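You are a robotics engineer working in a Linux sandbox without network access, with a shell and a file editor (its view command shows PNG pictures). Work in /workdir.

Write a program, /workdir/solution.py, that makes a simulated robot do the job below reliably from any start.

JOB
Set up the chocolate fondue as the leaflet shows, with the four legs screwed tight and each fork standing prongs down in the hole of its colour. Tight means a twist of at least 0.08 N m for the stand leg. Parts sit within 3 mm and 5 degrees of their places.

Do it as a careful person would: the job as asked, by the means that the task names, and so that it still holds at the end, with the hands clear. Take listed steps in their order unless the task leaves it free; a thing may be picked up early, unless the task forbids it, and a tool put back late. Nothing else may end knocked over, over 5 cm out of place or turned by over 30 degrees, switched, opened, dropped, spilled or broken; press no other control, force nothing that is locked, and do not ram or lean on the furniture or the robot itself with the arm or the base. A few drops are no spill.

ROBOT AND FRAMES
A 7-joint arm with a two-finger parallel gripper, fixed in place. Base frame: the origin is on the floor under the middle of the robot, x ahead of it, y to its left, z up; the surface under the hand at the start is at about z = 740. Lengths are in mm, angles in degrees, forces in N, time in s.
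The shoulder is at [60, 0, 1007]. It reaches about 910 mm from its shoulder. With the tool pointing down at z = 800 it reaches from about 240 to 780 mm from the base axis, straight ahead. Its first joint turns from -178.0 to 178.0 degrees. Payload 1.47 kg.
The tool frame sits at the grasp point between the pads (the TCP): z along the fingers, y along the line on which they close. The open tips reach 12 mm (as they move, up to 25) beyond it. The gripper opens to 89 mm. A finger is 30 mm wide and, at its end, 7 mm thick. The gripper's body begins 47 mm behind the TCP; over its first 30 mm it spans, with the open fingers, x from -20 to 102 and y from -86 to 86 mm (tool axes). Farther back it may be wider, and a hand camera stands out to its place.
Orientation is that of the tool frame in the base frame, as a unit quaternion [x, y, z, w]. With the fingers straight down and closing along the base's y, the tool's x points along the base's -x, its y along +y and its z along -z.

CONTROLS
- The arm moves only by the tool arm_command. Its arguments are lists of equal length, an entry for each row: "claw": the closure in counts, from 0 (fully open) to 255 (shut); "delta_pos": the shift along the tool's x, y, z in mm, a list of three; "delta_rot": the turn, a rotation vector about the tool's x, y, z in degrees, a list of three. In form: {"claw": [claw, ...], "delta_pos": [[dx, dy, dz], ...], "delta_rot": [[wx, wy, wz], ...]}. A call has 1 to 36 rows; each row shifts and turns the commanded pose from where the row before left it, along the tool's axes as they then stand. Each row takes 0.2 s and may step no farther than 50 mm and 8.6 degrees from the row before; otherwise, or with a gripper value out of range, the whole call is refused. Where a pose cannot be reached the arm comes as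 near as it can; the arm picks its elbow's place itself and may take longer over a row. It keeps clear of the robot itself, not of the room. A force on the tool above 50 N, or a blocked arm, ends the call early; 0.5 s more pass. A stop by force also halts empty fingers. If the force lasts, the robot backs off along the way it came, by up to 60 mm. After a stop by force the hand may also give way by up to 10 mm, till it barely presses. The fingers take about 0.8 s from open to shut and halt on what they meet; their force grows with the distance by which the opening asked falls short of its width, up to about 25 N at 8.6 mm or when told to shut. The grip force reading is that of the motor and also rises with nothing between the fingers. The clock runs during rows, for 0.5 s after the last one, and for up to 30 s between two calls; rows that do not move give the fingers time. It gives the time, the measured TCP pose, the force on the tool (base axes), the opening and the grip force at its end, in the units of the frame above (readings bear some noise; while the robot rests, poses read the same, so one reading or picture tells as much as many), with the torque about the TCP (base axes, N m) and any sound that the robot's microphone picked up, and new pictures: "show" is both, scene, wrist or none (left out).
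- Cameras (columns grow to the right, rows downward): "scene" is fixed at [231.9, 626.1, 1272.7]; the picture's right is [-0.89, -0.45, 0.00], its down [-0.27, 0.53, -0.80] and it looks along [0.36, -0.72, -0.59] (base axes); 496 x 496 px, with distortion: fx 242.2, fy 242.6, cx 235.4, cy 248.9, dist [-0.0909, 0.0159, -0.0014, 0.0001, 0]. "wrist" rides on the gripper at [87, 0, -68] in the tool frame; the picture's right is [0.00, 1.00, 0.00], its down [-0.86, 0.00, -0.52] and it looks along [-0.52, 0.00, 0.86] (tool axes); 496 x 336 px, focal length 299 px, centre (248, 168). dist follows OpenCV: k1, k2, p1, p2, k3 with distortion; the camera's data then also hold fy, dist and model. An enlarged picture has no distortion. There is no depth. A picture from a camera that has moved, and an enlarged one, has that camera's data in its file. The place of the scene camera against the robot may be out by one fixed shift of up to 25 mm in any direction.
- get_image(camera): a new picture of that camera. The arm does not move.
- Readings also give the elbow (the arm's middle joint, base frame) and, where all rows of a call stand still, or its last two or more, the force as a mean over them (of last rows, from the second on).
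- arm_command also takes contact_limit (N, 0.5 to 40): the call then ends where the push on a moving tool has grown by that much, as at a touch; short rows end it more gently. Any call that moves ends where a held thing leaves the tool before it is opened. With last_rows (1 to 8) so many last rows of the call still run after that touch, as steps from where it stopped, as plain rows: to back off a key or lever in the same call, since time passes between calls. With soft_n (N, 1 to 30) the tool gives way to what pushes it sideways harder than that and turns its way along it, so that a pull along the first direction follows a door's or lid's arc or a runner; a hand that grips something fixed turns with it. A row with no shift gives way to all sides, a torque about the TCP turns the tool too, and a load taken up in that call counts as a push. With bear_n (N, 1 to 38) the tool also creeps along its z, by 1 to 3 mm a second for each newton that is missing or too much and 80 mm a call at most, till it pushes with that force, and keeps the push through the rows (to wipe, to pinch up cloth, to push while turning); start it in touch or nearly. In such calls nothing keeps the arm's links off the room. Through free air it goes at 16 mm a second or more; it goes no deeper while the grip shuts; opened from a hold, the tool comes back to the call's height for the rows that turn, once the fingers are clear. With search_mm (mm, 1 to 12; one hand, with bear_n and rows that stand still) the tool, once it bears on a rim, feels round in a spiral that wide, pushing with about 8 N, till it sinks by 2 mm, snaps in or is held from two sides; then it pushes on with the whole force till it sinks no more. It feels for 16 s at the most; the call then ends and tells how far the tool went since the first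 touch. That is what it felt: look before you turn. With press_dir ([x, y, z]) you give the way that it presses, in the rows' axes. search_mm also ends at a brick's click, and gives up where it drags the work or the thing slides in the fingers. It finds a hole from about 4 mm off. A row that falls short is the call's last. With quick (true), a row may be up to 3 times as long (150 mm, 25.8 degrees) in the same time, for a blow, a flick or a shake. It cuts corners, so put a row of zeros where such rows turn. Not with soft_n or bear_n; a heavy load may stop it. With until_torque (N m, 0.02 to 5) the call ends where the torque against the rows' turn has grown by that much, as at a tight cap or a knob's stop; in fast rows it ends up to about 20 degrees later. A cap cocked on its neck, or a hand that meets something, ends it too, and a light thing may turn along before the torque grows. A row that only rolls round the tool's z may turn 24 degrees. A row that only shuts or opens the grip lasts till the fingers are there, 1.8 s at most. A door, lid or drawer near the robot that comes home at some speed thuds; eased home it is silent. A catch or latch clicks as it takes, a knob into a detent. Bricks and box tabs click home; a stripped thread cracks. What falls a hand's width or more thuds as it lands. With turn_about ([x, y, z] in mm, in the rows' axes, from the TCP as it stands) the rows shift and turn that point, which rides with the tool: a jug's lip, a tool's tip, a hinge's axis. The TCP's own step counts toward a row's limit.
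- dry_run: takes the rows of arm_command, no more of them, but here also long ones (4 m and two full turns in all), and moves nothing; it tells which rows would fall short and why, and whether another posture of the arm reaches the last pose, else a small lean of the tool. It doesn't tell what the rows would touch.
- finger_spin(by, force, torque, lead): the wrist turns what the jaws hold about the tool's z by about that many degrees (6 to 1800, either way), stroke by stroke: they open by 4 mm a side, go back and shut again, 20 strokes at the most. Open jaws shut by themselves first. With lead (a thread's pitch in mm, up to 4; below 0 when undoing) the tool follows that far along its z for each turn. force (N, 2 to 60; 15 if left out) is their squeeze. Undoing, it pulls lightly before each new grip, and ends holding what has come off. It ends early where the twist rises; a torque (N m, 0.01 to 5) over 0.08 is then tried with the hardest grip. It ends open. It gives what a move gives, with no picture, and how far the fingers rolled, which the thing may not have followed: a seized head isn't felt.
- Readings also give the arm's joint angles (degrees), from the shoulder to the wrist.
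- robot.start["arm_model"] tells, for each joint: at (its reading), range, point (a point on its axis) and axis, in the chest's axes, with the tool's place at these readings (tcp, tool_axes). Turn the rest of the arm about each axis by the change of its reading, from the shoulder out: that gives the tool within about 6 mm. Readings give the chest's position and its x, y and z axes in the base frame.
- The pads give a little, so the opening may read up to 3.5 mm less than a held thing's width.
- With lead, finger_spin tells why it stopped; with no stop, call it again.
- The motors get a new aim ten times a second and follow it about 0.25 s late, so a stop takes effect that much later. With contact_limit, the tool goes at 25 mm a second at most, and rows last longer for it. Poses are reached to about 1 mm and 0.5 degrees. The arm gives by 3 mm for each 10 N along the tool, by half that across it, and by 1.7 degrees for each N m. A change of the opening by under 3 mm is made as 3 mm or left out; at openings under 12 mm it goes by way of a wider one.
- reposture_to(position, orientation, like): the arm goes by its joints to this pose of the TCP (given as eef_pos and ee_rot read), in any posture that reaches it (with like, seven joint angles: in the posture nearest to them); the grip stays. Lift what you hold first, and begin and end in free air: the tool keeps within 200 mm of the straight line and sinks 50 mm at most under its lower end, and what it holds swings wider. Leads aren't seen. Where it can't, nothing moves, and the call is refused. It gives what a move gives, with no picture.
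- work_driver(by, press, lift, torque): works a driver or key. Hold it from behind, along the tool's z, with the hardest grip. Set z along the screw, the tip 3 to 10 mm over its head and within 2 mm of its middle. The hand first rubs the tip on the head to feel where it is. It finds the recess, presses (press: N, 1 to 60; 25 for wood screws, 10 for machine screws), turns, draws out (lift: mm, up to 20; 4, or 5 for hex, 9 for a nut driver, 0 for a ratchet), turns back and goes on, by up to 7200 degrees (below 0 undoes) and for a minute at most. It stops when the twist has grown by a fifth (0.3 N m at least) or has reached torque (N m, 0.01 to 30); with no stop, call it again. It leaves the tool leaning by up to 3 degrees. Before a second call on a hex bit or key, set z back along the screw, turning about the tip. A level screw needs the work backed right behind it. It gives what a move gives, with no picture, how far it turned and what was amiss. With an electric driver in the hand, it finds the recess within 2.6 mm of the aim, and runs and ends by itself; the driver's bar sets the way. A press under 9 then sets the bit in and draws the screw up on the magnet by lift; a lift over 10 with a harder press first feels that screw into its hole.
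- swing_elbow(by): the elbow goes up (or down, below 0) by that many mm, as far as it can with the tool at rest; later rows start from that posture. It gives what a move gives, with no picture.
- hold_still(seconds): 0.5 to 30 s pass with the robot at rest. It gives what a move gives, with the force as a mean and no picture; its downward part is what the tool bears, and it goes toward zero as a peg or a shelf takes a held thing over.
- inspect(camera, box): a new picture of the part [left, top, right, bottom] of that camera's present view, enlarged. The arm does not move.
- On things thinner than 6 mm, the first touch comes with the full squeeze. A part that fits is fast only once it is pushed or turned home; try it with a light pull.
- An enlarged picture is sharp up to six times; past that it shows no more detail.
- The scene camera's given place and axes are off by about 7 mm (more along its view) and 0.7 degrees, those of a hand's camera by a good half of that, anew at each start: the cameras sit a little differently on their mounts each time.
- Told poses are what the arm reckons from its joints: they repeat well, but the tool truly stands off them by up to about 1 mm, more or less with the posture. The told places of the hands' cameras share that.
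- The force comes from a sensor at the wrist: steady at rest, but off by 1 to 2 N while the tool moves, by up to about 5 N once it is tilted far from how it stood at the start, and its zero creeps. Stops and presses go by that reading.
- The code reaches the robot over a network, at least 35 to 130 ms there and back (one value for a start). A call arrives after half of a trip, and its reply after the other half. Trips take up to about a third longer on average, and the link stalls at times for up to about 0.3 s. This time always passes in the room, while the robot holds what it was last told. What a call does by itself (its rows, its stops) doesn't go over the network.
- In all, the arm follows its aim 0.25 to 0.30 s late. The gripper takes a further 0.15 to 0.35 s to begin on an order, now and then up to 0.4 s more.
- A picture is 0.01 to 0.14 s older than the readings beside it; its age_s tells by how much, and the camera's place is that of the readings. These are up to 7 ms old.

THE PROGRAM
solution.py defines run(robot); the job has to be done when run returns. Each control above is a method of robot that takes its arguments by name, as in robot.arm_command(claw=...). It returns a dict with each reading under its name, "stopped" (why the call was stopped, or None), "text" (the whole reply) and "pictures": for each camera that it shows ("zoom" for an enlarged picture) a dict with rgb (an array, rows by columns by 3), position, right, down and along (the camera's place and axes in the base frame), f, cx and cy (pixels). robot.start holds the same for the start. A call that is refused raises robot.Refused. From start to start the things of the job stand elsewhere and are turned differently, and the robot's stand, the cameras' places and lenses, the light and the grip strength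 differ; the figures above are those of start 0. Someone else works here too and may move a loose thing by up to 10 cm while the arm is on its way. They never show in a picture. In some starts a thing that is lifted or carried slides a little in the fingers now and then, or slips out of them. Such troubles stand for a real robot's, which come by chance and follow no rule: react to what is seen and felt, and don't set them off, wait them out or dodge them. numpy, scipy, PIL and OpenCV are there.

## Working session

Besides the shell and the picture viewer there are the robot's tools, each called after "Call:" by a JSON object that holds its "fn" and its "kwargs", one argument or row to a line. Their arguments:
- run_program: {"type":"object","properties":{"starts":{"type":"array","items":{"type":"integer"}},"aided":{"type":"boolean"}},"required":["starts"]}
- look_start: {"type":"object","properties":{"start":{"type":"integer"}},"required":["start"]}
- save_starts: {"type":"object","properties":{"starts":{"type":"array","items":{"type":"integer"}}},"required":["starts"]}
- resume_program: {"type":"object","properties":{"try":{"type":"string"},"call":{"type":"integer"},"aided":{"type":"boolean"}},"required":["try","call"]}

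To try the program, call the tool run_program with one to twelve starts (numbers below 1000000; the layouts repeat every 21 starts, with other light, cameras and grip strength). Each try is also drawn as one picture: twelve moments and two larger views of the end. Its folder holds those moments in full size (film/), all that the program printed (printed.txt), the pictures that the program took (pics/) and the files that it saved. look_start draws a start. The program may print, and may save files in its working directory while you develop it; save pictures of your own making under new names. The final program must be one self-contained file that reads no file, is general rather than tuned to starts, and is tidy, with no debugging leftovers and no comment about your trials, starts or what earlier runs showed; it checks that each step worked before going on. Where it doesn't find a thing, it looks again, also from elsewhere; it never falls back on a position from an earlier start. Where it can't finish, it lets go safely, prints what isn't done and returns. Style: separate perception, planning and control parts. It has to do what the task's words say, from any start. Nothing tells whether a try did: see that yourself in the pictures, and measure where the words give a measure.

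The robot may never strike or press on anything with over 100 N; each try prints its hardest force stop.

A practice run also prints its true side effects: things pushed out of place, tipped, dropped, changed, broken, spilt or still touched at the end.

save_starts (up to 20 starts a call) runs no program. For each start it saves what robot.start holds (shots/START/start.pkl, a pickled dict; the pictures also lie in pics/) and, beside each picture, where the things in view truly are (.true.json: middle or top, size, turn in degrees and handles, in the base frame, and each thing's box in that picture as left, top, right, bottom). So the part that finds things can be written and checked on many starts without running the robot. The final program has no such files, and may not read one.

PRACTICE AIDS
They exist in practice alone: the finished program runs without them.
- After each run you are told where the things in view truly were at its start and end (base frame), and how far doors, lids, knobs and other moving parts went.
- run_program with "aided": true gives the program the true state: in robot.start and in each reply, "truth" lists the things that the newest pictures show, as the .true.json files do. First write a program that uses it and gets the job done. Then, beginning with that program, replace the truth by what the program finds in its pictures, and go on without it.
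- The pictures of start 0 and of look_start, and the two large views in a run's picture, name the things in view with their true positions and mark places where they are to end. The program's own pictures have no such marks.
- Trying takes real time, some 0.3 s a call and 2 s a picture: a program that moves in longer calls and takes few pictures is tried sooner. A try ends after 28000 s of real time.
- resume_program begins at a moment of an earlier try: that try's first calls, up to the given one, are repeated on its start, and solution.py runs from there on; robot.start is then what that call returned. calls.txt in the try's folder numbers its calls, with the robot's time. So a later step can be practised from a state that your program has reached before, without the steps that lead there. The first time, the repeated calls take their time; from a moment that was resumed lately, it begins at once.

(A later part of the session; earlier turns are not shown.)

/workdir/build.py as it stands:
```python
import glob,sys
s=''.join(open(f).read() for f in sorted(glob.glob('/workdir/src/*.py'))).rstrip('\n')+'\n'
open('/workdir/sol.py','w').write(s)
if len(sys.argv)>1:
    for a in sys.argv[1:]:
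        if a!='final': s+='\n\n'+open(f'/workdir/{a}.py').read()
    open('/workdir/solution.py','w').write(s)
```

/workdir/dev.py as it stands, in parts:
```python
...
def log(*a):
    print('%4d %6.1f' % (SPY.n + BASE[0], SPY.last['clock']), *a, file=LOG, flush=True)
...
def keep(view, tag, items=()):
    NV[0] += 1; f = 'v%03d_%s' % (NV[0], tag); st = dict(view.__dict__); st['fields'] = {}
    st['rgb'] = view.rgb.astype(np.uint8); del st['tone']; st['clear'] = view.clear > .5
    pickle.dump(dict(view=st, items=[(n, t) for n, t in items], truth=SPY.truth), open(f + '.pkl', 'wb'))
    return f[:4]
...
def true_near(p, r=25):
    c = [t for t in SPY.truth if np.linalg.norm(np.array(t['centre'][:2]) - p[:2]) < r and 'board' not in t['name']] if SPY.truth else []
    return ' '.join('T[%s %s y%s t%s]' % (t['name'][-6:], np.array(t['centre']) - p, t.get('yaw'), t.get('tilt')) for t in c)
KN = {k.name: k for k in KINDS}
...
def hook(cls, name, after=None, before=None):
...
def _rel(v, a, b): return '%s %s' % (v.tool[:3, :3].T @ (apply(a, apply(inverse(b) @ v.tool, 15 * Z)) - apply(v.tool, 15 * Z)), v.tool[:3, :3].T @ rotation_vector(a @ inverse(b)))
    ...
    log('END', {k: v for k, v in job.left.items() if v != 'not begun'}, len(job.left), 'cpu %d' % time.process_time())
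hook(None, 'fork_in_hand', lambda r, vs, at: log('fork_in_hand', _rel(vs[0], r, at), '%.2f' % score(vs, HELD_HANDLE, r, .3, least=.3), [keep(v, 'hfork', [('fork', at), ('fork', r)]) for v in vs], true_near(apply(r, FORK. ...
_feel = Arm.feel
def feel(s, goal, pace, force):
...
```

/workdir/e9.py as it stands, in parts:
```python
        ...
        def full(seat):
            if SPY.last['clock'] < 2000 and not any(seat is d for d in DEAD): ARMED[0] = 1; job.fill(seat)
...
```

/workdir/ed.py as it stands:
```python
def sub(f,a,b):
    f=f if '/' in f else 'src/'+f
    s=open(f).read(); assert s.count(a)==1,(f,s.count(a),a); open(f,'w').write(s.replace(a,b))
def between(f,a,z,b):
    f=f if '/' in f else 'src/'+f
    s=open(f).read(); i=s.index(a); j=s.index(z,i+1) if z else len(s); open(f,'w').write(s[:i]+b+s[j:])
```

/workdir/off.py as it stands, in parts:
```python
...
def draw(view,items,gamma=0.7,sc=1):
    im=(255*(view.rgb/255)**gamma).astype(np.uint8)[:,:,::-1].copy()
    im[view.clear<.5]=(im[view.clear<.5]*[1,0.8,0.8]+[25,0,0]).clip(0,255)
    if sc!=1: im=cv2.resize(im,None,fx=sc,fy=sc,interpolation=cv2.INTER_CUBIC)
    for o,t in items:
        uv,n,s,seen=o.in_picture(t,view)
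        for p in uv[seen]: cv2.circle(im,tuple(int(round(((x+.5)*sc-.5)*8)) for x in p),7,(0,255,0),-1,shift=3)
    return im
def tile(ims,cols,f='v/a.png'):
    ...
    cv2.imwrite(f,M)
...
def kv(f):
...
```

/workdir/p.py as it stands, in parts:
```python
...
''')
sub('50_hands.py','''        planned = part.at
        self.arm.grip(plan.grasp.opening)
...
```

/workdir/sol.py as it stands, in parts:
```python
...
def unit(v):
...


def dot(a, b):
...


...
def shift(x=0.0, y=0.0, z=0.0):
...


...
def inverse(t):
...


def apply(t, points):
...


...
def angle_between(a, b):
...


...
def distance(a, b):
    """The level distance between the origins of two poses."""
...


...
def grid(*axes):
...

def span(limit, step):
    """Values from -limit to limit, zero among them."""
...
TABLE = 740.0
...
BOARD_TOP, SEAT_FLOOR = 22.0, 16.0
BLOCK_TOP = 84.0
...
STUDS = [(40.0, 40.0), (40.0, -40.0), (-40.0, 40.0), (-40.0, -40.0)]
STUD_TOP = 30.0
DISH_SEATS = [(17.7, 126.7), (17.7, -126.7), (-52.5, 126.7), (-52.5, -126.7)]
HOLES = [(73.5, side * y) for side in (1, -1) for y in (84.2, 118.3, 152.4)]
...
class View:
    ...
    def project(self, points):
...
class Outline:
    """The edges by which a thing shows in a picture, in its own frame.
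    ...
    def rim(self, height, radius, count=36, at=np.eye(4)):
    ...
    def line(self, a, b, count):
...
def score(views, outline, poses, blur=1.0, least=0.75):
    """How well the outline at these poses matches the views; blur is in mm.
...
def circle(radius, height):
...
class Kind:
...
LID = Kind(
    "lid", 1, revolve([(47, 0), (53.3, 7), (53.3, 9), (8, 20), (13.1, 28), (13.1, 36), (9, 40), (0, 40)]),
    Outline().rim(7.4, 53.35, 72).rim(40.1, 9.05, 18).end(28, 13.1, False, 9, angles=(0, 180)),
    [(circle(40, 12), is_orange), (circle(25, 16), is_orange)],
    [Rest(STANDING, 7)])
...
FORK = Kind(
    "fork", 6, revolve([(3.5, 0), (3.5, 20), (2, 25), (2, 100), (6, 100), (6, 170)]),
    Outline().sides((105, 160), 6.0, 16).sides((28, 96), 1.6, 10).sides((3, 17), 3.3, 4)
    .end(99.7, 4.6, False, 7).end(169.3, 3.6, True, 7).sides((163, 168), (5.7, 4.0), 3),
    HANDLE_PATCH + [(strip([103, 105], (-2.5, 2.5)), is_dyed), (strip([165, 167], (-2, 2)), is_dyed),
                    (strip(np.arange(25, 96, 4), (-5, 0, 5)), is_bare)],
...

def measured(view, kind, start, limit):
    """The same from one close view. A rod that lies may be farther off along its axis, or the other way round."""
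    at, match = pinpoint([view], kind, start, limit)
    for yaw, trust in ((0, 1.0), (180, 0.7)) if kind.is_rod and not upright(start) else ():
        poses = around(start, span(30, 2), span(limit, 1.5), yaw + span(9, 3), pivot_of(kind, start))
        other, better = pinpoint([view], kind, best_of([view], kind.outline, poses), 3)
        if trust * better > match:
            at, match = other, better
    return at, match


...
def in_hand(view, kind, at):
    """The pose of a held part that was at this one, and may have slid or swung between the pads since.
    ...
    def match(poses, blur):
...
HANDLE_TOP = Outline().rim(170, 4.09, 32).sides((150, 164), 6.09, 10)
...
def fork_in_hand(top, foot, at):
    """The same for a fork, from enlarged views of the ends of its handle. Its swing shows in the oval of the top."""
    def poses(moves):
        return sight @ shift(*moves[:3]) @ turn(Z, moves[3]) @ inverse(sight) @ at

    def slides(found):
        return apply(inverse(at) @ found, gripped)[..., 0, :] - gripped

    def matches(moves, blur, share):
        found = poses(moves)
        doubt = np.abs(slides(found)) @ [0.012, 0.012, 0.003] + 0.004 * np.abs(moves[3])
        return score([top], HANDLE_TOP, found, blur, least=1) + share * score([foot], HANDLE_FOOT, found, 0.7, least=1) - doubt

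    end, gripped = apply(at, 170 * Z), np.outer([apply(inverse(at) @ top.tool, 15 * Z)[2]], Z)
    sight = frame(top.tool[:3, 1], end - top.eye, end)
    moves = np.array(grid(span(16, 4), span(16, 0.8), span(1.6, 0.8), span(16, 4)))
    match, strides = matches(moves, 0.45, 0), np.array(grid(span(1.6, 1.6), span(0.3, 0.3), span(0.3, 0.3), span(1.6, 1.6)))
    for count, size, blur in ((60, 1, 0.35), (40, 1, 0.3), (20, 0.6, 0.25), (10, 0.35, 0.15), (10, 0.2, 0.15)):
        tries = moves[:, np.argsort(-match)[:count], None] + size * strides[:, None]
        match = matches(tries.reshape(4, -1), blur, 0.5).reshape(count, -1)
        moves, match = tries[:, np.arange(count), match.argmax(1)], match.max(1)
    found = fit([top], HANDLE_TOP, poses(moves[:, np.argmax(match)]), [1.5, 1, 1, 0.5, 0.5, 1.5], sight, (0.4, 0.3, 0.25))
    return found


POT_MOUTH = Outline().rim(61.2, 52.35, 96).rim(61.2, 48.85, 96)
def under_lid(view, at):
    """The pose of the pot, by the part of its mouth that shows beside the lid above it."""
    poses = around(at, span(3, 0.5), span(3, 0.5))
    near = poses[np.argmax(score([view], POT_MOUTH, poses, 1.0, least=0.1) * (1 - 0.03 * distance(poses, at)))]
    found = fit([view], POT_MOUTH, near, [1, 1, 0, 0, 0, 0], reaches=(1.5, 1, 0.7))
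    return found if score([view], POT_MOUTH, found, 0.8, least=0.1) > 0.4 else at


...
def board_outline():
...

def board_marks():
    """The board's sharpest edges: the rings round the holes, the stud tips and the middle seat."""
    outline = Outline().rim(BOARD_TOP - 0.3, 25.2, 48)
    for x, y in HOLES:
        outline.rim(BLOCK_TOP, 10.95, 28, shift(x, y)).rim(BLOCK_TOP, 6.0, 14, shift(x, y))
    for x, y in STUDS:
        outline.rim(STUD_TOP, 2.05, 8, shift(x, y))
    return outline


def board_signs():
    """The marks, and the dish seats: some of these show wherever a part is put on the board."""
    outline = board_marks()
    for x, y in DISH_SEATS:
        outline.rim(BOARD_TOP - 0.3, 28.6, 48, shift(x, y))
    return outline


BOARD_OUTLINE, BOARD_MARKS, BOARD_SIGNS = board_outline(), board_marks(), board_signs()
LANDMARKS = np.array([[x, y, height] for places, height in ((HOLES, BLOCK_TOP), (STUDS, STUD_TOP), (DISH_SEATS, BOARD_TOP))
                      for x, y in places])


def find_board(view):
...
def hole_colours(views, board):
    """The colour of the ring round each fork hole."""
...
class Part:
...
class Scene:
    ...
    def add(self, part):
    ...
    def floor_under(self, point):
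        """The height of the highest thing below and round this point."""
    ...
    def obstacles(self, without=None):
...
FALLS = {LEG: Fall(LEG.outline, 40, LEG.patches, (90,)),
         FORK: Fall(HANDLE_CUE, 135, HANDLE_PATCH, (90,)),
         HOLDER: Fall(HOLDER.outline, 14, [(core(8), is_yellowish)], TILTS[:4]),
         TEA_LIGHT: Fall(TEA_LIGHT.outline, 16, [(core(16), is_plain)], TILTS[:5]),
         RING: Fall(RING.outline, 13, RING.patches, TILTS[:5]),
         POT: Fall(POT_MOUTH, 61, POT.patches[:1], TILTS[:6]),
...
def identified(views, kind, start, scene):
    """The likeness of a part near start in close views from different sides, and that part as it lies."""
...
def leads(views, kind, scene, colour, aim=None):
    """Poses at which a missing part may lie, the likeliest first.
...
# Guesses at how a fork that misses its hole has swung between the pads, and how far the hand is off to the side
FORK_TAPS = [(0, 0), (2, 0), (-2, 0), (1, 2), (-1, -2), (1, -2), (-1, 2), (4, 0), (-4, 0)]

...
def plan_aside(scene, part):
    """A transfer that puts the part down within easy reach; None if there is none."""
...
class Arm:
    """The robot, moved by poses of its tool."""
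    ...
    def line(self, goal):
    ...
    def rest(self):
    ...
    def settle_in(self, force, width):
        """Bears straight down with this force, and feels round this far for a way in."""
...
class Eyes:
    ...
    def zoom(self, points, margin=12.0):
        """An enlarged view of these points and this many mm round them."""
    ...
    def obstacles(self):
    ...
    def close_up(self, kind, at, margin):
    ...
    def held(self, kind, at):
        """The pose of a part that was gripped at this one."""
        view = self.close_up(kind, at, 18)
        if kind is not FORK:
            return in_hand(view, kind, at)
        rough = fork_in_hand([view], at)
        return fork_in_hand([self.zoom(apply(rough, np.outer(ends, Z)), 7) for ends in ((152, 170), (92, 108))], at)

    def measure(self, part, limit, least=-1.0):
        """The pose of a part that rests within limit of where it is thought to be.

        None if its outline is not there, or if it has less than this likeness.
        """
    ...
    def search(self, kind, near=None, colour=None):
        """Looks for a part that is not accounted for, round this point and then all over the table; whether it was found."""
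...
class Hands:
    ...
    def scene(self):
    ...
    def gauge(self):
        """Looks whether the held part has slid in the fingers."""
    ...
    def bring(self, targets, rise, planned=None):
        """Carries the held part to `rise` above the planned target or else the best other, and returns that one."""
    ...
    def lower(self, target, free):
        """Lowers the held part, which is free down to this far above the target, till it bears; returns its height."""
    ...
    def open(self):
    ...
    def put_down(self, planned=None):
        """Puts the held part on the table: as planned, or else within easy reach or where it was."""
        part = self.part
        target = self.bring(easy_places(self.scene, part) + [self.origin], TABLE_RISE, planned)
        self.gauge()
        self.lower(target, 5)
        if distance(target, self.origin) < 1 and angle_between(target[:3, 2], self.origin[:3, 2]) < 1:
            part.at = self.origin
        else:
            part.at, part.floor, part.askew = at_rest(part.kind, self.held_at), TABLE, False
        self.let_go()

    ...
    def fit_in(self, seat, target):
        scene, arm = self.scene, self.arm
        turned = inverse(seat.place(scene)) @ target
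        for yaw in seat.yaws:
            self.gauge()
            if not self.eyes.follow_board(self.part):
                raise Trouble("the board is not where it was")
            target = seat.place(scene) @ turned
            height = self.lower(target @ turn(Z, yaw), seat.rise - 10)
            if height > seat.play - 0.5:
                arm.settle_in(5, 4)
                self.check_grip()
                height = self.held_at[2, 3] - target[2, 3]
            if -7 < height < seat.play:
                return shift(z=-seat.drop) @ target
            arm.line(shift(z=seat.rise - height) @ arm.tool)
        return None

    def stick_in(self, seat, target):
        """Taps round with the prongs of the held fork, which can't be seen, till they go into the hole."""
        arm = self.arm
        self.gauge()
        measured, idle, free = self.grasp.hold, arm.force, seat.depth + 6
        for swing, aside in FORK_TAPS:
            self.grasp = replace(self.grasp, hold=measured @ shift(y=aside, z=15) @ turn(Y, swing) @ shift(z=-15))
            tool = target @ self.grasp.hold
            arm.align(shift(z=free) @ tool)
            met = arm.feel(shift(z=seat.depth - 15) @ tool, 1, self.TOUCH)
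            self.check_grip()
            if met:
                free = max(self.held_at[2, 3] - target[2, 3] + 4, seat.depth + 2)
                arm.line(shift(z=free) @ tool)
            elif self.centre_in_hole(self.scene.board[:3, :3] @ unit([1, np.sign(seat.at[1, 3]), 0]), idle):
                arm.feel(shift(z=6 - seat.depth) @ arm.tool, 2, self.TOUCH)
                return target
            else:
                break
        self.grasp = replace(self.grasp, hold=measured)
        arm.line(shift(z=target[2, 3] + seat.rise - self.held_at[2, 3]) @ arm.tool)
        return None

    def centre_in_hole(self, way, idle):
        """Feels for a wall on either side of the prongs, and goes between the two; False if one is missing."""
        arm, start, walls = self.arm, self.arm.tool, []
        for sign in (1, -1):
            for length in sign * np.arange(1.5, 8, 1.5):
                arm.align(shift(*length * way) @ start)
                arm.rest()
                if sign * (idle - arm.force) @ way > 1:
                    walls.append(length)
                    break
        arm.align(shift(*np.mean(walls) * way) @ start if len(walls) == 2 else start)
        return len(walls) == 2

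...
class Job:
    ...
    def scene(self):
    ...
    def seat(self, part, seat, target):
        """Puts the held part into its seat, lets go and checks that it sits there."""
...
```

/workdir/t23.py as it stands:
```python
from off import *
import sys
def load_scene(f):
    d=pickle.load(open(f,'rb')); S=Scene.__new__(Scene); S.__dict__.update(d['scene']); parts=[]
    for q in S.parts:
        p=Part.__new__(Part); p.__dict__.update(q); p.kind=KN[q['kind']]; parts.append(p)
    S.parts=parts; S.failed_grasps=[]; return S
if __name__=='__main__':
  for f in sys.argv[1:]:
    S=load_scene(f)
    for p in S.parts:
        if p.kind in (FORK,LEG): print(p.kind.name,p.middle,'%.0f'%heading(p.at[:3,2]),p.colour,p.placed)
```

```bash
cd /workdir && cp -r src src_bak8 && cat > p1.py <<'EOF'
from ed import *
sub('22_parts.py', '''(0.4, 0.3, 0.25))
    return found
''', '''(0.4, 0.3, 0.25))
    *across, along = (inverse(at) @ found)[:3, 3]
    return found if np.hypot(*across) > 5.5 else at @ shift(z=along * (abs(along) > 3))
''')
sub('22_parts.py', '''"""The same for a fork, from enlarged views of the ends of its handle. Its swing shows in the oval of the top."""''',
 '''"""The same for a fork, from enlarged views of the ends of its handle.

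    Its swing shows in the oval of the top; a slight one is beyond what the views can tell.
    """''')
sub('22_parts.py', 'return found if score([view], POT_MOUTH, found, 0.8, least=0.1) > 0.4 else at', 'return found if score([view], POT_MOUTH, found, 0.8, least=0.25) > 0.4 else at')
between('45_eyes.py', '        view = self.close_up(kind, at, 18)\n        if kind is not FORK', '    def measure', '''        if kind is not FORK:
            return in_hand(self.close_up(kind, at, 18), kind, at)
        found = at
        for margin in (16, 7):
            top, foot = (self.zoom(apply(found, np.outer(ends, Z)), margin) for ends in ((152, 170), (92, 108)))
            found = fork_in_hand(top, foot, at)
        return found

''')
sub('38_seats.py', 'FORK_TAPS = [(0, 0), (2, 0), (-2, 0), (1, 2), (-1, -2), (1, -2), (-1, 2), (4, 0), (-4, 0)]',
 'FORK_TAPS = [(0, 0), (1.3, 0), (-1.3, 0), (0.65, 2.5), (-0.65, -2.5), (0.65, -2.5), (-0.65, 2.5), (2.6, 0), (-2.6, 0)]')
sub('50_hands.py', "elif self.centre_in_hole(self.scene.board[:3, :3] @ unit([1, np.sign(seat.at[1, 3]), 0]), idle):", "elif self.centre_in_hole(unit(arm.tool[:3, 1] * [1, 1, 0]), idle):")
sub('50_hands.py', "np.arange(1.5, 8, 1.5)", "np.arange(1.2, 10, 1.2)")
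sub('50_hands.py', "@ way > 1:", "@ way > 1.2:")
sub('50_hands.py', '''        part = self.part
        target = self.bring(''', '''        part = self.part
        if planned is None:
            self.gauge()
        target = self.bring(''')
sub('50_hands.py', '''            if height > seat.play - 0.5:
                arm.settle_in(5, 4)
''', '''            if height > seat.play and seat.kind is LID:
                height = self.tap_in(target, seat.play)
            elif height > seat.play - 0.5 and seat.kind is not LID:
                arm.settle_in(5, 4)
''')
sub('50_hands.py', '''    def stick_in(self''', '''    def tap_in(self, target, play):
        """Taps round with the held lid, which bears on the pot's rim, till it goes in; returns its height.

        Each tap is made where the mouth is likeliest: off the earlier ones, and the way that its slope pushed.
        """
        arm, spots = self.arm, np.column_stack(grid(span(4.5, 0.3), span(4.5, 0.3), [0]))
        odds, spot = np.exp(-dot(spots, spots) / 8), np.zeros(3)
        for _ in range(9):
            arm.rest()
            bearing = arm.force
            arm.line(shift(z=3) @ arm.tool)
            arm.rest()
            untried = np.linalg.norm(spots - spot, axis=1) > 1.4
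            odds *= np.exp(unit(spots - spot) @ np.clip(bearing - arm.force, -1.5, 1.5)) * np.where(untried, 1, 0.05)
            spot = spots[np.argmax(odds)]
            height = self.lower(shift(*spot) @ target, 11)
            if height < play:
                break
        return height

    def stick_in(self''')
between('./dev.py', "hook(None, 'fork_in_hand'", "_feel = Arm.feel", '''hook(None, 'fork_in_hand', lambda r, top, foot, at: log('fork_in_hand', _rel(top, r, at), '%.2f' % score([top], HANDLE_TOP, r, .3, least=1), [keep(v, 'hfork', [('fork', at), ('fork', r)]) for v in (top, foot)], true_near(apply(r, FORK.middle))))
''')
sub('25_board.py', 'BOARD_OUTLINE, BOARD_MARKS, BOARD_SIGNS = board_outline(), board_marks(), board_signs()', 'BOARD_OUTLINE, BOARD_SIGNS = board_outline(), board_signs()')
between('25_board.py', 'def board_marks', 'BOARD_OUTLINE, ', '''def board_signs():
    """The board's sharpest edges: the rings round the holes, the stud tips and the seats."""
    outline = Outline().rim(BOARD_TOP - 0.3, 25.2, 48)
    for x, y in HOLES:
        outline.rim(BLOCK_TOP, 10.95, 28, shift(x, y)).rim(BLOCK_TOP, 6.0, 14, shift(x, y))
    for x, y in STUDS:
        outline.rim(STUD_TOP, 2.05, 8, shift(x, y))
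    for x, y in DISH_SEATS:
        outline.rim(BOARD_TOP - 0.3, 28.6, 48, shift(x, y))
    return outline


''')
EOF
python3 p1.py && sed -i 's/BOARD_MARKS/BOARD_SIGNS/g' off.py && python3 build.py dev e6 && python3 undefined.py sol.py; python3 -c "import sol" ; grep -n "corner" sol.py | head; cat off.py; cat f.sh lg.sh tr.sh dr.sh; nproc
```

```text
unused globals: ['corner']
unused methods: []
176:    """The fingers as boxes (low corner, high corner) in the tool frame."""
197:def corners(boxes):
250:        for box in corners(finger_boxes(self.opening) + [[-margin], [margin]]):
1014:    boxes: list             # (pose, low corner, high corner) in its own frame
1495:    """The height of the boxes' lowest corner above the table."""
1496:    return apply(tool, corners(boxes).reshape(-1, 3))[:, 2].min() - TABLE
1727:    The pads cover `bite` of it, and their lowest corner stays at tip_height.
1754:        corner = 15 * abs(turned[0, 0]) + (opening / 2 + 7) * abs(turned[0, 1])
1755:        tips = turned @ shift(z=(below - corner) / turned[0, 2])
2011:def corner(x, y):
import pickle,glob,time,os
from sol import *
np.set_printoptions(precision=2,suppress=True,linewidth=170)
DS=[f'runs/008_start{i}' for i in range(10)]+[f'runs/009_start{i}' for i in range(10,20)]
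def loadv(f,mount=None):
    p=pickle.load(open(f,'rb')); return View(p,mount,pose(p['tool'][1],p['tool'][0]),p['width'])
def truth(d): return pickle.load(open(d+'/truth.pkl','rb'))
def draw(view,items,gamma=0.7,sc=1):
    im=(255*(view.rgb/255)**gamma).astype(np.uint8)[:,:,::-1].copy()
    im[view.clear<.5]=(im[view.clear<.5]*[1,0.8,0.8]+[25,0,0]).clip(0,255)
    if sc!=1: im=cv2.resize(im,None,fx=sc,fy=sc,interpolation=cv2.INTER_CUBIC)
    for o,t in items:
        uv,n,s,seen=o.in_picture(t,view)
        for p in uv[seen]: cv2.circle(im,tuple(int(round(((x+.5)*sc-.5)*8)) for x in p),7,(0,255,0),-1,shift=3)
    return im
def tile(ims,cols,f='v/a.png'):
    h=max(i.shape[0] for i in ims);w=max(i.shape[1] for i in ims)
    M=np.zeros((-(-len(ims)//cols)*h,cols*w,3),np.uint8)
    for k,i in enumerate(ims): M[k//cols*h:k//cols*h+i.shape[0],k%cols*w:k%cols*w+i.shape[1]]=i
    cv2.imwrite(f,M)
def rims(V,c,rr,zz,n=6,thr=0.35):
    out=[]
    H=np.zeros((len(rr),len(zz)))
    for i,r in enumerate(rr):
        o=Outline().rim(0,r,48); P=c@shift(z=zz); tot=0;cnt=0
        for v in V:
            uv,nr,sc,seen=o.in_picture(P,v)
            g=np.sqrt(np.mean((sample(v.tone,uv+nr)-sample(v.tone,uv-nr))**2,-1)); tot=tot+(np.sqrt(g)*seen).sum(-1); cnt=cnt+seen.sum(-1)
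        H[i]=tot/np.maximum(cnt,1)
    pk=np.argwhere((H>=cv2.dilate(H,np.ones((7,7)))))
    pk=sorted(map(tuple,pk),key=lambda p:-H[p])[:n]
    return [(round(float(rr[i]),2),round(float(zz[j]),2),round(float(H[i,j]),2)) for i,j in pk]
KN={k.name:k for k in KINDS}
def kv(f):
    p=pickle.load(open(f,'rb')); v=View.__new__(View); v.__dict__.update(p['view']); v.rgb=v.rgb.astype(np.float32); v.tone=np.log(v.rgb+10); v.clear=v.clear.astype(np.float32); v.items=p['items']; v.truth=p['truth']; return v
def outline_of(n,t): return BOARD_SIGNS if n=='board' else KN[n].outline_at(t)
#!/bin/bash
awk -v a=$2 -v b=$3 '$1>=a && $1<=b' runs/$1/log.txt | grep -v "${X:-reposture True\|above\|measure.* ok}" | sed 's/  */ /g; s/\[ /[/g; s/mean force.*the tool went since the first touch//; s/; the commanded pose.*//' | cut -c1-${4:-200}
#!/bin/bash
for d in "$@"; do echo "== $d"; sed -n '/board \[/,$p' runs/$d/log.txt | grep -v "${X:-reposture True\|above\|measure.* ok}" | sed 's/  */ /g; s/\[ /[/g' | cut -c1-${W:-260}; done
#!/bin/bash
for d in "$@"; do echo "== $d"; grep -A${A:-0} --no-group-separator "TROUBLE\|CRASH\|END {\|REFUSED\|board \[\|Error" runs/$d/log.txt | sed "s/  */ /g; s/\[ /[/g; s/'//g; s/fill, //; s/install, //" | cut -c1-${W:-170}; done
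#!/bin/bash
for d in "$@"; do echo "== $d"; grep "DROP\|FOUND\|TROUBLE\|CRASH" runs/$d/log.txt | grep -v "TROUBLE forced" | sed "s/  */ /g; s/\[ /[/g; s/'//g; s/array//g; s/| \[.*//; s/\. / /g; s/\.\]/]/g; s/tea light holder/holder/" | awk '{t=$3; $2=""; if(t=="DROP"){sub(/ row [0-9\/]* from \[[^]]*\]/,""); sub(/ w[0-9.]*$/,""); printf "\n%s",$0} else {$1=""; printf " |%s",$0}}' | sed 's/  */ /g; s/DROP //; s/FOUND [a-z ]*/F/g; s/TROUBLE//g; s/, )/)/g' | cut -c1-${W:-230}; echo; done
2
```

```bash
cd /workdir && sed -i 's/corner = 15 \* abs(turned/dip = 15 * abs(turned/; s/(below - corner)/(below - dip)/' src/37_grasp.py && python3 build.py && ls runs | cut -c1-3 | uniq -c | tr '\n' ' '; cat cases.py; for r in 022 023 024 025; do for d in runs/${r}_*; do grep -H "FOUND.*NOTHING" $d/log.txt | cut -c1-80; done; done
```

```text
      1 002       1 003       1 004       1 006       1 007      10 008      10 009       1 010       1 011       1 012       4 013       8 014       3 015       1 016       3 017       8 018       1 019       2 020      10 021      12 022       3 023      12 024      12 025      12 026 from t23 import *
import re
TN={'pot': 'fondue pot', 'lid': 'fondue pot lid', 'ring': 'pot ring', 'dish': 'dipping dish', 'fork': 'fondue fork'}
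def cases(pat='runs/022_*'):
    out=[]
    for d in sorted(glob.glob(pat)):
        cur=None; st=None
        for l in open(d+'/log.txt'):
            w=l.split()
            if len(w)<3: continue
            if w[2]=='DROP':
                cur=dict(d=d,call=int(w[0]),kind=KN[l.split('DROP ')[1].split(' row')[0]],zoom=[],wide=[],above=[],state=None,found=None); out.append(cur)
                m=re.search(r"from \[([^\]]*)\].*array\(\[([^\]]*)\]\), 'tilt', (\d+)",l); f=np.array(re.search(r"from \[([^\]]*)\]",l).group(1).split(),float); cur['from']=f
                cur['true']=None if not m else np.array(m.group(2).split(','),float)+[f[0],f[1],TABLE]; cur['tilt']=int(m.group(3)) if m else None
            elif cur is None: continue
            elif w[2]=='STATE' and w[3]=='search' and cur['state'] is None: cur['state']='%s/s%s.state'%(d,w[0])
            elif w[2]=='above' and cur['found'] is None: cur['above'].append('%s/%s_above.pkl'%(d,w[-1]))
            elif w[2]=='FOUND': cur['found']=l
            elif w[2]=='STRAYVIEW': n=int(w[3][1:]); cur['zoom'].append('%s/v%03d_szoom.pkl'%(d,n)); cur['wide'].append('%s/v%03d_swide.pkl'%(d,n-1))
    for c in out: c['id']='%s:%d'%(c['d'][-3:],c['call'])
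    return [c for c in out if c['zoom']]
if __name__=='__main__':
    C=[c for c in cases() if c['kind'].name in sys.argv[1].split(',') and (c['tilt'] is None or c['tilt'] not in (0,90) or c['kind'] is DISH and c['tilt']==90 or len(sys.argv)>2)]; ims=[]
    for c in C:
        im=cv2.resize(draw(kv(c['zoom'][0]),[]),None,fx=.6,fy=.6,interpolation=cv2.INTER_AREA); cv2.putText(im,'%s t%s'%(c['id'],c['tilt']),(2,12),0,.45,(0,255,255)); ims.append(im)
    tile(ims,5); print(len(ims))
runs/023_start139/log.txt: 196  415.6 FOUND fork NOTHING
runs/023_start139/log.txt: 417  902.1 FOUND fork NOTHING
runs/024_start142/log.txt: 208  451.9 FOUND fork NOTHING
runs/024_start142/log.txt: 451  970.3 FOUND fork NOTHING
runs/024_start145/log.txt:1262 2253.2 FOUND fork NOTHING
runs/024_start151/log.txt: 201  398.4 FOUND fork NOTHING
runs/025_start3005/log.txt: 856 1489.8 FOUND leg NOTHING
```

```bash
cd /workdir && cat t23.py; W=330 ./dr.sh 024_start142 024_start145 024_start151 024_start148 025_start124 025_start154 | grep -v "^$"; for d in runs/024_start142 runs/024_start145 runs/024_start151; do grep -B14 "FOUND fork NOTHING" $d/log.txt | grep "DROP\|examined\|searchviews\|FOUND" | cut -c1-220; done
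```

```text
from off import *
import sys
def load_scene(f):
    d=pickle.load(open(f,'rb')); S=Scene.__new__(Scene); S.__dict__.update(d['scene']); parts=[]
    for q in S.parts:
        p=Part.__new__(Part); p.__dict__.update(q); p.kind=KN[q['kind']]; parts.append(p)
    S.parts=parts; S.failed_grasps=[]; return S
if __name__=='__main__':
  for f in sys.argv[1:]:
    S=load_scene(f)
    for p in S.parts:
        if p.kind in (FORK,LEG): print(p.kind.name,p.middle,'%.0f'%heading(p.at[:3,2]),p.colour,p.placed)
== 024_start142
87 fork low 98 tilt0 0 (([2.7, -2.5, 109 ]), tilt, 3, [764.0, 934.0]) | FNOTHING
330 fork low 98 tilt0 0 (([-0.8, -2 , 109 ]), tilt, 0, [764.0, 934.0]) | FNOTHING
556 fork low 40 tilt0 48 (([-21.6, -6.8, 28 ]), tilt, 90, [759.0, 776.0]) | F(([29.9, 96.4, 0.7]), tilt90, B) |  the fork is not where it was |  there is no room to take it |  there is no room to take it |  there is no room to take it |  there is no room to take it |  there is no room to take it |  there is no room to take it | 
922 fork low 37 tilt0 38 (([-27.9, -19.5, 19 ]), tilt, 79, [736.0, 782.0]) | F(([1.5, 2.3, 1.4]), tilt79, B)
981 fork low 31 tilt0 69 (([3 , -16.3, 19 ]), tilt, 79, [735.0, 784.0]) | F(([1.3, 2.2, 1.8]), tilt79, B) |  the fork is not where it was |  the fingers met something on their way to the fork |  the fingers met something on their way to the fork
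== 024_start145
85 fork low 71 tilt0 86 (([-7.7, 19.2, 24 ]), tilt, 90, [757.0, 771.0]) | F(([0.5, 2.1, 0.1]), tilt90, B)
141 fork low 48 tilt0 64 (([-24 , 9.7, 28 ]), tilt, 90, [761.0, 775.0]) | F(([0.3, 2.5, 0.5]), tilt90, B)
237 fork low 33 tilt0 72 (([-13.3, -1.9, 6 ]), tilt, 90, [738.0, 754.0]) | F(([0.6, 2 , 1 ]), tilt91, )
313 fork low 73 tilt0 6 (([35.3, 79.6, 20 ]), tilt, 100, [737.0, 784.0]) | F(([1.1, 0.3, 1.7]), tilt100, )
460 fork low 36 tilt0 85 (([0.7, 26.6, 24 ]), tilt, 90, [757.0, 771.0]) | F(([0.7, 1.3, 0.2]), tilt90, B)
517 fork low 40 tilt0 19 (([-6.9, 33.8, 28 ]), tilt, 90, [762.0, 774.0]) | F(([10.9, 100 , -1.8]), tilt87, B) |  the middle right fork does not go in
739 fork low 38 tilt0 89 (([55.4, -29.8, 24 ]), tilt, 90, [757.0, 771.0]) | F(([-52.4, 57.1, 0.2]), tilt90, B)
796 fork low 41 tilt0 90 (([-13.7, 35.9, 21 ]), tilt, 77, [736.0, 787.0]) | F(([0.4, 1 , 0.9]), tilt77, B)
913 fork low 13 tilt0 29 (([-75 , 3.6, 6 ]), tilt, 90, [740.0, 752.0]) | F(([0.2, 0.3, 0.5]), tilt90, )
972 fork low 97 tilt0 0 (([-2.5, 0 , 109 ]), tilt, 1, [764.0, 934.0]) | FNOTHING
== 024_start151
92 fork low 97 tilt0 0 (([-3.9, -2.6, 109 ]), tilt, 3, [764.0, 934.0]) | FNOTHING
304 fork low 34 tilt0 51 (([-41.6, -43.2, 28 ]), tilt, 90, [760.0, 776.0]) | F(([0.9, 0.7, -0.1]), tilt90, B)
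362 fork low 41 tilt0 29 (([-38.2, -12.9, 28 ]), tilt, 90, [761.0, 776.0]) | F(([0.7, 1.8, 0.2]), tilt90, B)
462 fork low 38 tilt0 51 (([-18.8, 13.2, 28 ]), tilt, 90, [762.0, 774.0]) | F(([-0.1, 1.8, 0.1]), tilt89, B)
558 fork low 97 tilt0 0 (([97.7, 28.5, 17 ]), tilt, 95, [740.0, 773.0]) | F(([1.3, 1.3, -1.3]), tilt95, ) |  the middle right fork does not go in |  the middle right fork does not go in |  the middle right fork does not go in |  the middle right fork does not go in |  the middle right fork does not go in |  the middle right fork
== 024_start148
85 fork low 14 tilt0 41 (([-35.6, -6 , 6 ]), tilt, 90, [739.0, 753.0]) | F(([1.4, 0.7, 0.7]), tilt90, )
145 fork low 43 tilt0 36 (([-36.7, 5.1, 28 ]), tilt, 90, [760.0, 776.0]) | F(([85.6, 51.9, 0.3]), tilt90, B) |  the inner left fork does not go in |  the fork is not where it was
466 fork low 92 tilt0 11 (([8.7, 80.1, 6 ]), tilt, 90, [739.0, 753.0]) | F(([0.5, 0.3, 6.9]), tilt89, ) |  the arm was stopped: stopped in row 3: the held thing left the tool; the commanded pose is now the measured one |  there is no room to take it |  there is no room to take it |  there is no room to take it |  there is no roo
892 fork low 37 tilt0 46 (([-34.2, 13.8, 28 ]), tilt, 90, [761.0, 775.0]) | F(([79.5, 65.2, -1.2]), tilt88, B)
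1064 fork low 59 tilt0 88 (([23.3, -13.8, 25 ]), tilt, 87, [753.0, 777.0]) | F(([0.4, 0.8, 0.5]), tilt86, B)
== 025_start124
 |  the lid does not sit right
== 025_start154
 |  the arm was stopped: stopped in row 16: the held thing left the tool; the commanded pose is now the measured one |  the lid does not sit right
 208  451.9 examined fork 0.01 [481.1 506.4 840.6] tilt12 B ['v041', 'v042', 'v043', 'v044'] T[e fork [ 35.9 -10.4   8.4] y-96.0 t3]
 208  451.9 FOUND fork NOTHING
 451  970.3 FOUND fork NOTHING
1220 2175.8 examined fork 0.00 [146.  292.3 740.9] tilt93  ['v249', 'v250', 'v251', 'v252'] 
1236 2212.3 examined fork 0.20 [775.3  27.1 743.2] tilt91  ['v253', 'v254', 'v255', 'v256'] 
1248 2230.9 examined fork 0.00 [323.3 458.8 751.8] tilt90 B ['v257', 'v258', 'v259', 'v260'] 
1262 2253.2 examined fork 0.10 [689.6 -59.8 753.4] tilt97  ['v261', 'v262', 'v263', 'v264'] 
1262 2253.2 FOUND fork NOTHING
 201  398.4 FOUND fork NOTHING
```

```bash
cd /workdir && cat > t65.py <<'EOF'
from t23 import *
import re
def cases(pat):
    out=[]
    for d in sorted(glob.glob(pat)):
        cur=None
        for l in open(d+'/log.txt'):
            w=l.split()
            if len(w)<3: continue
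            if w[2]=='DROP':
                cur=dict(d=d,call=int(w[0]),kind=KN[l.split('DROP ')[1].split(' row')[0]],wide=None,state=None,found=None,exam=[]); out.append(cur)
                m=re.search(r"from \[([^\]]*)\].*array\(\[([^\]]*)\]\), 'tilt', (\d+)",l); f=np.array(re.search(r"from \[([^\]]*)\]",l).group(1).split(),float); cur['from']=f
                cur['true']=None if not m else np.array(m.group(2).split(','),float)+[f[0],f[1],TABLE]; cur['tilt']=int(m.group(3)) if m else None
            elif cur is None or cur['found']: continue
            elif w[2]=='STATE' and w[3]=='search' and cur['state'] is None: cur['state']='%s/s%s.state'%(d,w[0])
            elif w[2]=='searchviews' and cur['wide'] is None: cur['wide']=['%s/%s_wide.pkl'%(d,n) for n in re.findall(r'v\d+',l)]
            elif w[2]=='examined': cur['exam'].append(['%s/%s_exam.pkl'%(d,n) for n in re.findall(r'v\d+',l)])
            elif w[2]=='FOUND': cur['found']=l
    return out
if __name__=='__main__':
  for c in cases('runs/02[34]_*'):
    if c['kind'] is FORK and c['found'] and 'NOTHING' in c['found']:
        print(c['d'],c['call'],c['true'],c['tilt'],c['wide'] and len(c['wide']),len(c['exam']))
        if not c['wide']: continue
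        S=load_scene(c['state']); V=[kv(f) for f in c['wide']]; aim=np.r_[c['from'][:2],TABLE+30]
        h=np.argmin([np.linalg.norm(apply(S.board,[*x,0])[:2]-c['true'][:2]) for x in HOLES])
        for at in list(leads(V,FORK,S,S.hole_colours[h],aim))[:4]:
            print('   ',apply(at,FORK.middle)-c['true'],'%.0f'%angle_between(at[:3,2],Z), '%.2f'%identified(V,FORK,at,S)[0])
EOF
python3 t65.py
```

```text
runs/023_start139 89 [749. -40. 746.] 90 4 1
    [-98.56 373.74  22.53] 108 0.00
runs/024_start142 87 [517. 496. 849.] 3 4 2
    [0.88 1.01 1.83] 3 0.47
    [  1.4   12.83 -77.76] 80 0.22
runs/024_start142 330 [635. 380. 849.] 0 4 2
    [0.97 1.   2.66] 0 0.48
    [  4.94  14.9  -81.  ] 90 0.23
runs/024_start145 972 [465. 539. 849.] 1 4 14
    [-0.37  0.3   2.34] 2 0.39
    [ -33.4  -194.18  -97.4 ] 96 0.31
    [ -86.46 -132.35  -81.  ] 90 0.00
    [ -36.09 -193.81  -99.73] 93 0.32
runs/024_start151 92 [487. 509. 849.] 3 4 1
    [-0.07  1.55  0.68] 3 0.40
```

```bash
cd /workdir && cat > t66.py <<'EOF'
from t65 import *
c=[c for c in cases('runs/023_start139') if c['call']==89][0]
S=load_scene(c['state']); V=[kv(f) for f in c['wide']]; ims=[]
print(c['from'],c['true'],apply(inverse(S.board),c['true']))
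for v in V:
    im=draw(v,[]); p=v.project(c['true']); cv2.circle(im,tuple(p.astype(int)),25,(0,255,0),1); ims.append(im)
tile(ims,2)
EOF
python3 t66.py; grep -h "no room\|can't be taken" runs/02[3-6]*/log.txt | wc -l; for d in runs/02[3-6]*; do grep -m1 -H "no room" $d/log.txt | cut -c1-60; done
```

```text
[692.3 105.9 912.6] [749. -40. 746.] [ 95.21 -37.11   7.16]
57
runs/024_start142/log.txt: 861 1795.5 TROUBLE there is no ro
runs/024_start148/log.txt: 830 1501.7 TROUBLE there is no ro
runs/025_start1001/log.txt: 235  373.4 TROUBLE there is no r
runs/025_start1002/log.txt: 167  263.7 TROUBLE there is no r
runs/025_start123/log.txt:1388 2739.0 TROUBLE there is no ro
runs/025_start153/log.txt: 272  671.7 TROUBLE there is no ro
runs/026_start2008/log.txt: 753 1085.8 TROUBLE there is no r
```

View /workdir/v/a.png

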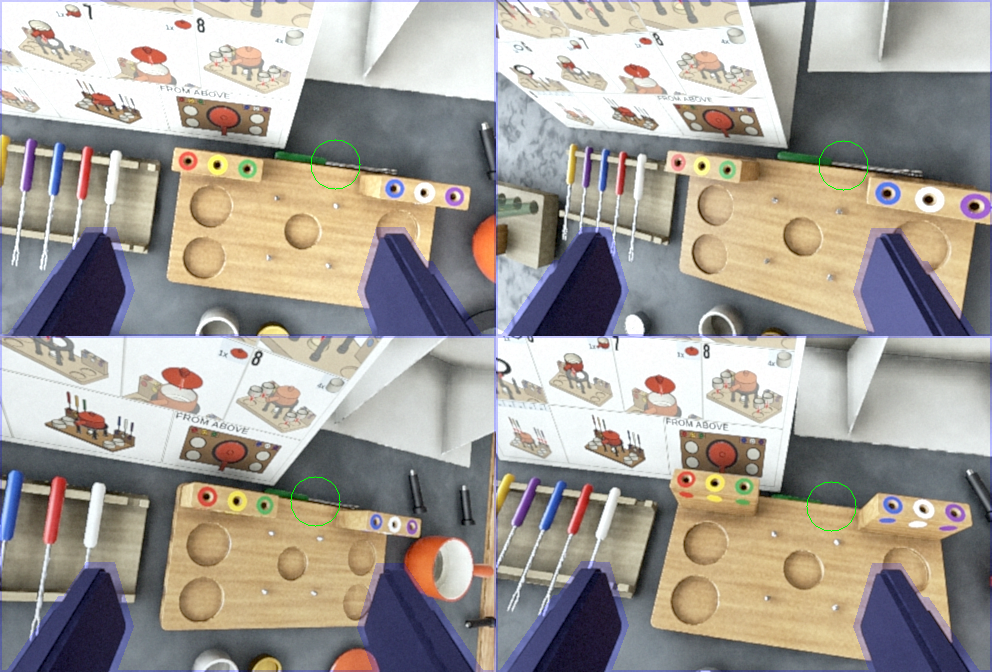

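```bash
cd /workdir && cat > t67.py <<'EOF'
from t23 import *
import re
def noroom(pat='runs/02[1-9]_*'):
    out=[]
    for d in sorted(glob.glob(pat)):
        if not os.path.exists(d+'/log.txt'): continue
        st=None; seen=set(); tv=iter(sorted(glob.glob(d+'/v*_trouble.pkl'))); kind=None; seat=None
        for l in open(d+'/log.txt'):
            w=l.split()
            if len(w)<4: continue
            if w[2]=='STATE':
                st='%s/s%s.state'%(d,w[0])
            if w[2]=='plan': kind=KN[re.match(r'.*plan (.*?) (c-?\d|NONE)',l).group(1)]; none='NONE' in l; 
            if w[2]=='plan' and none: nk=kind
            if w[2]=='TROUBLE' and 'not where it was' not in l.replace('board is not where',''):
                f=next(tv,None)
                if ('no room' in l or "can't be taken" in l) and f:
                    v=kv(f); S=load_scene(st); old=S.parts; S.parts=[]
                    for n,t in v.items:
                        q=[p for p in old if p.kind.name==n and distance(p.at,t)<2]
                        placed=bool(q) and q[0].placed
                        p=Part(KN[n],t,placed=placed); S.parts.append(p)
                    c=[p for p in S.parts if p.kind is nk and not any(o.kind is nk and distance(o.at,p.at)<2 for o in old)] or [[p for p in S.parts if p.kind is nk][-1]]
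                    p=c[-1]; S.parts.remove(p); p.floor=S.floor_under(apply(p.at,FALLS[p.kind].pivot*Z)); S.parts.append(p); p.askew=not p.kind.is_rod
                    key=tuple((p.middle/15).round())
                    if key not in seen: seen.add(key); out.append(dict(d=d[5:],call=w[0],S=S,p=p))
    return out
def top(S,p,r=150,sc=1.1):
    im=np.full((int(2*r*sc),int(2*r*sc),3),40,np.uint8); B=inverse(S.board); c=apply(B,p.middle)
    P=apply(B,S.obstacles(without=p)); P=P[np.argsort(P[:,2])]
    for pts,own in ((P,0),(apply(B,p.points),1)):
        for q in pts:
            u=(int((r-(q[1]-c[1]))*sc),int((r-(q[0]-c[0]))*sc))
            if 0<=u[0]<len(im) and 0<=u[1]<len(im): cv2.circle(im,u,2,(255,255,255) if own else tuple(map(int,cv2.applyColorMap(np.uint8([[np.clip(q[2]*2,0,255)]]),cv2.COLORMAP_JET)[0,0])),-1)
    return im
if __name__=='__main__':
    C=noroom(); ims=[]; pickle.dump([(c['d'],c['call']) for c in C],open('nr.pkl','wb'))
    for c in C:
        S,p=c['S'],c['p']; t0=time.time(); pl=plan_aside(S,p)
        print(c['d'],c['call'],p.kind.name,apply(inverse(S.board),p.middle),'tilt%d'%angle_between(p.at[:3,2],Z),'floor%d'%(p.floor-TABLE),pl and '%d'%pl.cost,'%.0fs'%(time.time()-t0),flush=True)
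        im=top(S,p); cv2.putText(im,c['d'][9:]+' '+c['call'],(2,12),0,.45,(0,255,255)); ims.append(im)
    tile(ims,4)
EOF
python3 t67.py
```

```text
022_start128 970 leg [ 97.97 135.64   9.39] tilt93 floor4 None 3s
022_start130 909 leg [ -63.63 -433.99    9.68] tilt93 floor0 82 4s
022_start133 695 fork [-48.24 206.44  24.02] tilt89 floor19 84 6s
022_start136 259 fork [-37.45 178.3    4.26] tilt87 floor0 None 13s
022_start136 642 fork [-76.5  353.49  24.  ] tilt89 floor9 82 1s
022_start136 712 fork [-81.22 352.32  24.  ] tilt89 floor9 70 46s
024_start142 861 fork [137.78 254.47  14.85] tilt91 floor7 None 7s
024_start148 830 fork [108.76  11.09  13.04] tilt89 floor0 None 38s
025_start1001 235 tea light holder [ 0.51  0.62 18.8 ] tilt3 floor0 None 0s
025_start1001 336 tea light holder [-2.08  0.66 19.43] tilt1 floor21 None 0s
025_start1002 167 tea light holder [-0.63 -0.69 17.46] tilt0 floor0 None 0s
025_start1002 477 tea light [-109.42   28.14   13.13] tilt23 floor0 None 0s
025_start123 1388 fork [ 96.78 198.44  22.33] tilt94 floor1 None 53s
025_start153 272 leg [ 119.25 -408.78   10.  ] tilt92 floor0 34 4s
026_start2008 753 fork [-101.04 -162.98    6.31] tilt90 floor0 36 0s
```

View /workdir/v/a.png

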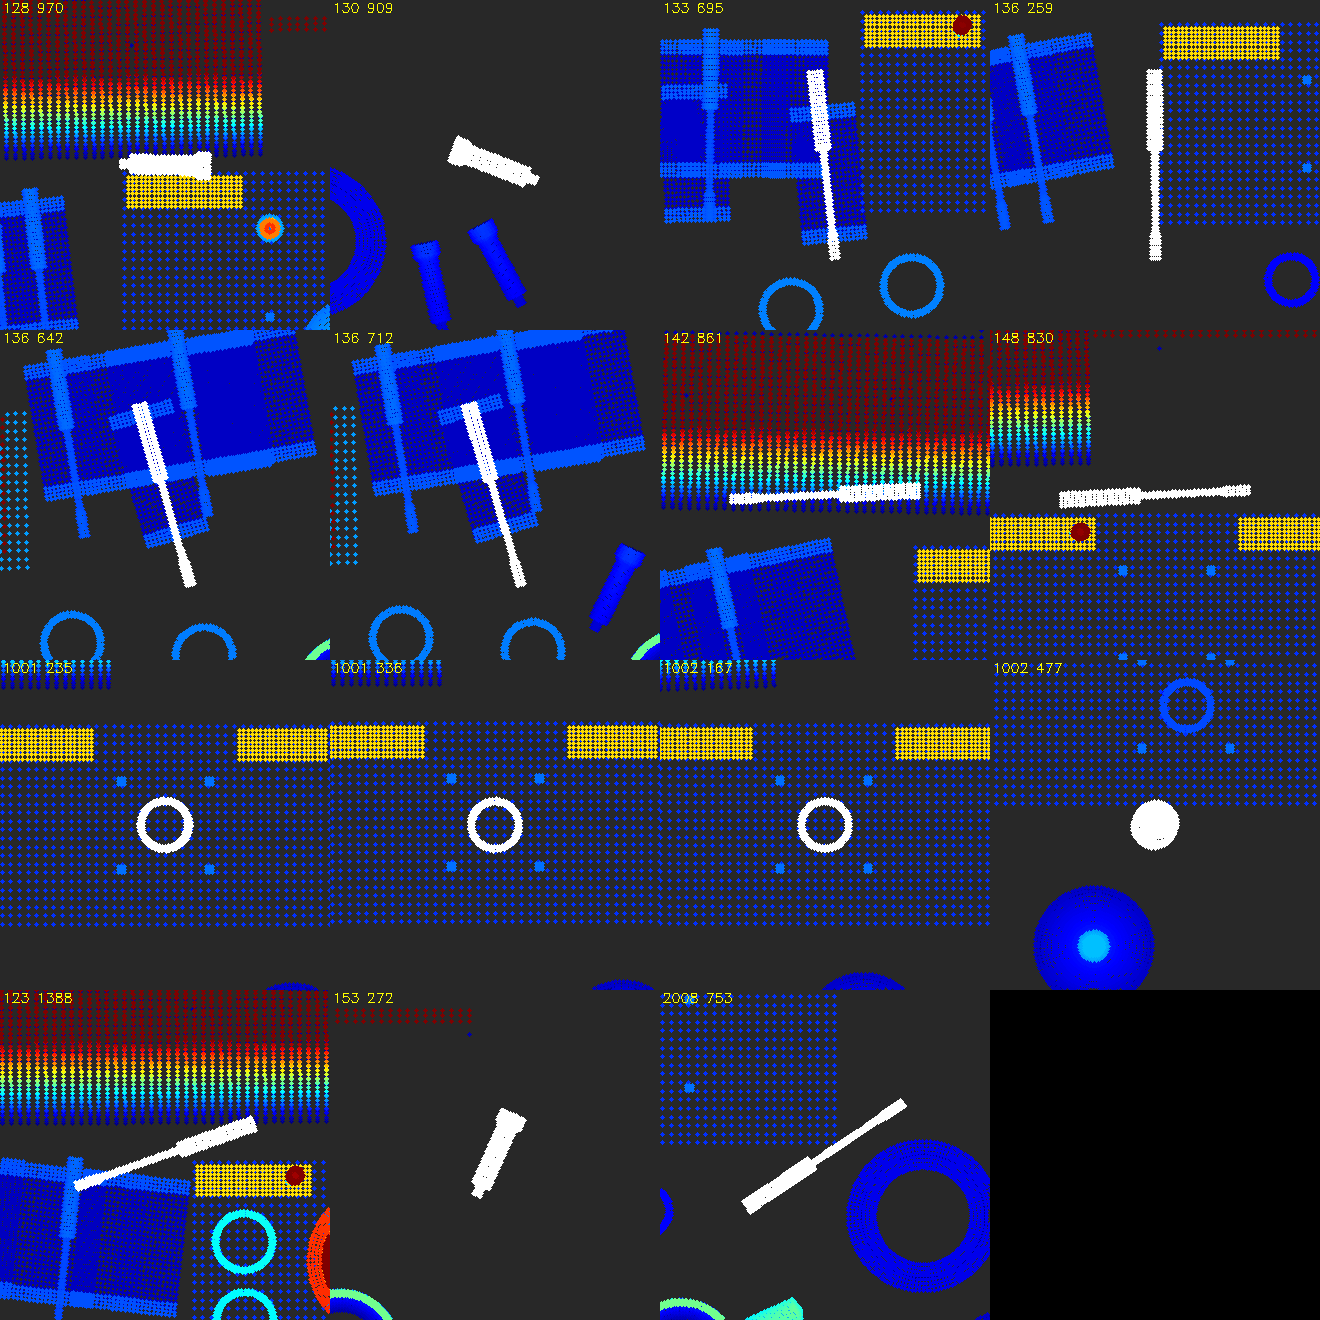

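```bash
cd /workdir && ./f.sh 025_start1001 170 240 230 | tail -22; echo; ./f.sh 025_start1002 100 170 230 | tail -22
```

```text
 173 290.3 track [0.2 0.1] -0.03 s0.55 n502 v028
 174 291.4 STATE ==== tea light holder
 178 294.2 plan tea light holder c49 w47 h8 ln82 sk0 cam-1 tilt7 table [54. 32. 0. 90. -5. 59. -63.] cpu 81
 191 314.1 gripped w46.0 [-3. -0.1 0.2] [-0. -0. 0.] 0.52 v032
 195 321.6 DROP tea light holder row 3/24 from [403.1 477.9 789.7] low 40 tilt0 3 (array([24.9, -6.9, 24. ]), 'tilt', 0, [756.0, 772.0]) w0.0
 195 321.6 TROUBLE forced drop | ['fill', 'install', 'put_down', 'put_down', 'bring', 'follow'] [347.2 500.8 816.1] w0.0
 204 335.2 track [0. -0.1] -0.00 s0.55 n502 v034
 205 336.4 STATE search
 217 350.7 searchviews ['v035', 'v036', 'v037', 'v038']
 231 368.6 examined tea light holder 0.62 [427.6 471.2 758.6] tilt3 A ['v039', 'v040', 'v041', 'v042'] T[holder [0.4 -0.2 5.4] y118.0 t0]
 231 368.6 SEARCHED tea light holder [349.5 497. 790.7] [427.6 471.2 758.6] tilt3 A cpu 84
 231 368.6 FOUND tea light holder (array([-0.4, 0.2, -5.4]), 'tilt3', '', 'A')
 235 373.4 plan tea light holder NONE table None cpu 85
 235 373.4 TROUBLE there is no room to take it | ['fill', 'install', 'put_aside'] [402.7 439.9 1052.3] w88.8

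 106 184.5 searchviews ['v010', 'v011', 'v012', 'v013']
 120 206.9 examined tea light holder 0.67 [598.7 104.3 769.8] tilt0 B ['v014', 'v015', 'v016', 'v017'] T[holder [1.3 -0.3 0.2] y57.0 t0]
 120 206.9 SEARCHED tea light holder [631.6 91.9 784. ] [598.7 104.3 769.8] tilt0 B cpu 73
 120 206.9 FOUND tea light holder (array([-1.3, 0.3, -0.2]), 'tilt0', 'B', '')
 123 211.4 plan tea light holder c33 w47 h6 ln90 sk0 cam+0 tilt0 END [13. 21. -3. 107. 1. 52. -51.] cpu 74
 141 234.9 gripped w46.1 [-1.1 -1. -0. ] [0. 0. 0.] 0.59 v020
 144 239.0 in_hand w46.1 [0. 0.2 -0. ] [0. 0. -0.] 0.61 0.62 v021 T[holder [1. 0.1 -0.5] y54.0 t0]
 145 239.0 track [0.1 0.2] 0.01 s0.41 n80 v022
 148 245.1 lowered 0.4 touch [10. 34. -1. 101. 1. 45. -50.]
 156 254.7 track [-0.4 0.2] -0.01 s0.58 n482 v023
 157 254.7 on_seat tea light holder [-0.7 -1. -6.3] [0.5 -0.1 -0. ] 0.59 ['v024', 'v025'] T[holder [1.5 -0.1 0.3] y54.0 t0]
 157 254.7 TROUBLE the tea light holder does not sit right | ['dry', 'install', 'seat'] [594.1 86.5 1007.8] w88.7
 163 260.1 track [-0.1 -0.4] -0.00 s0.58 n508 v027
 164 261.1 STATE ==== tea light holder
 167 263.7 plan tea light holder NONE table None cpu 76
 167 263.7 TROUBLE there is no room to take it | ['fill', 'install', 'put_aside'] [592.5 85. 1051. ] w88.7
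```

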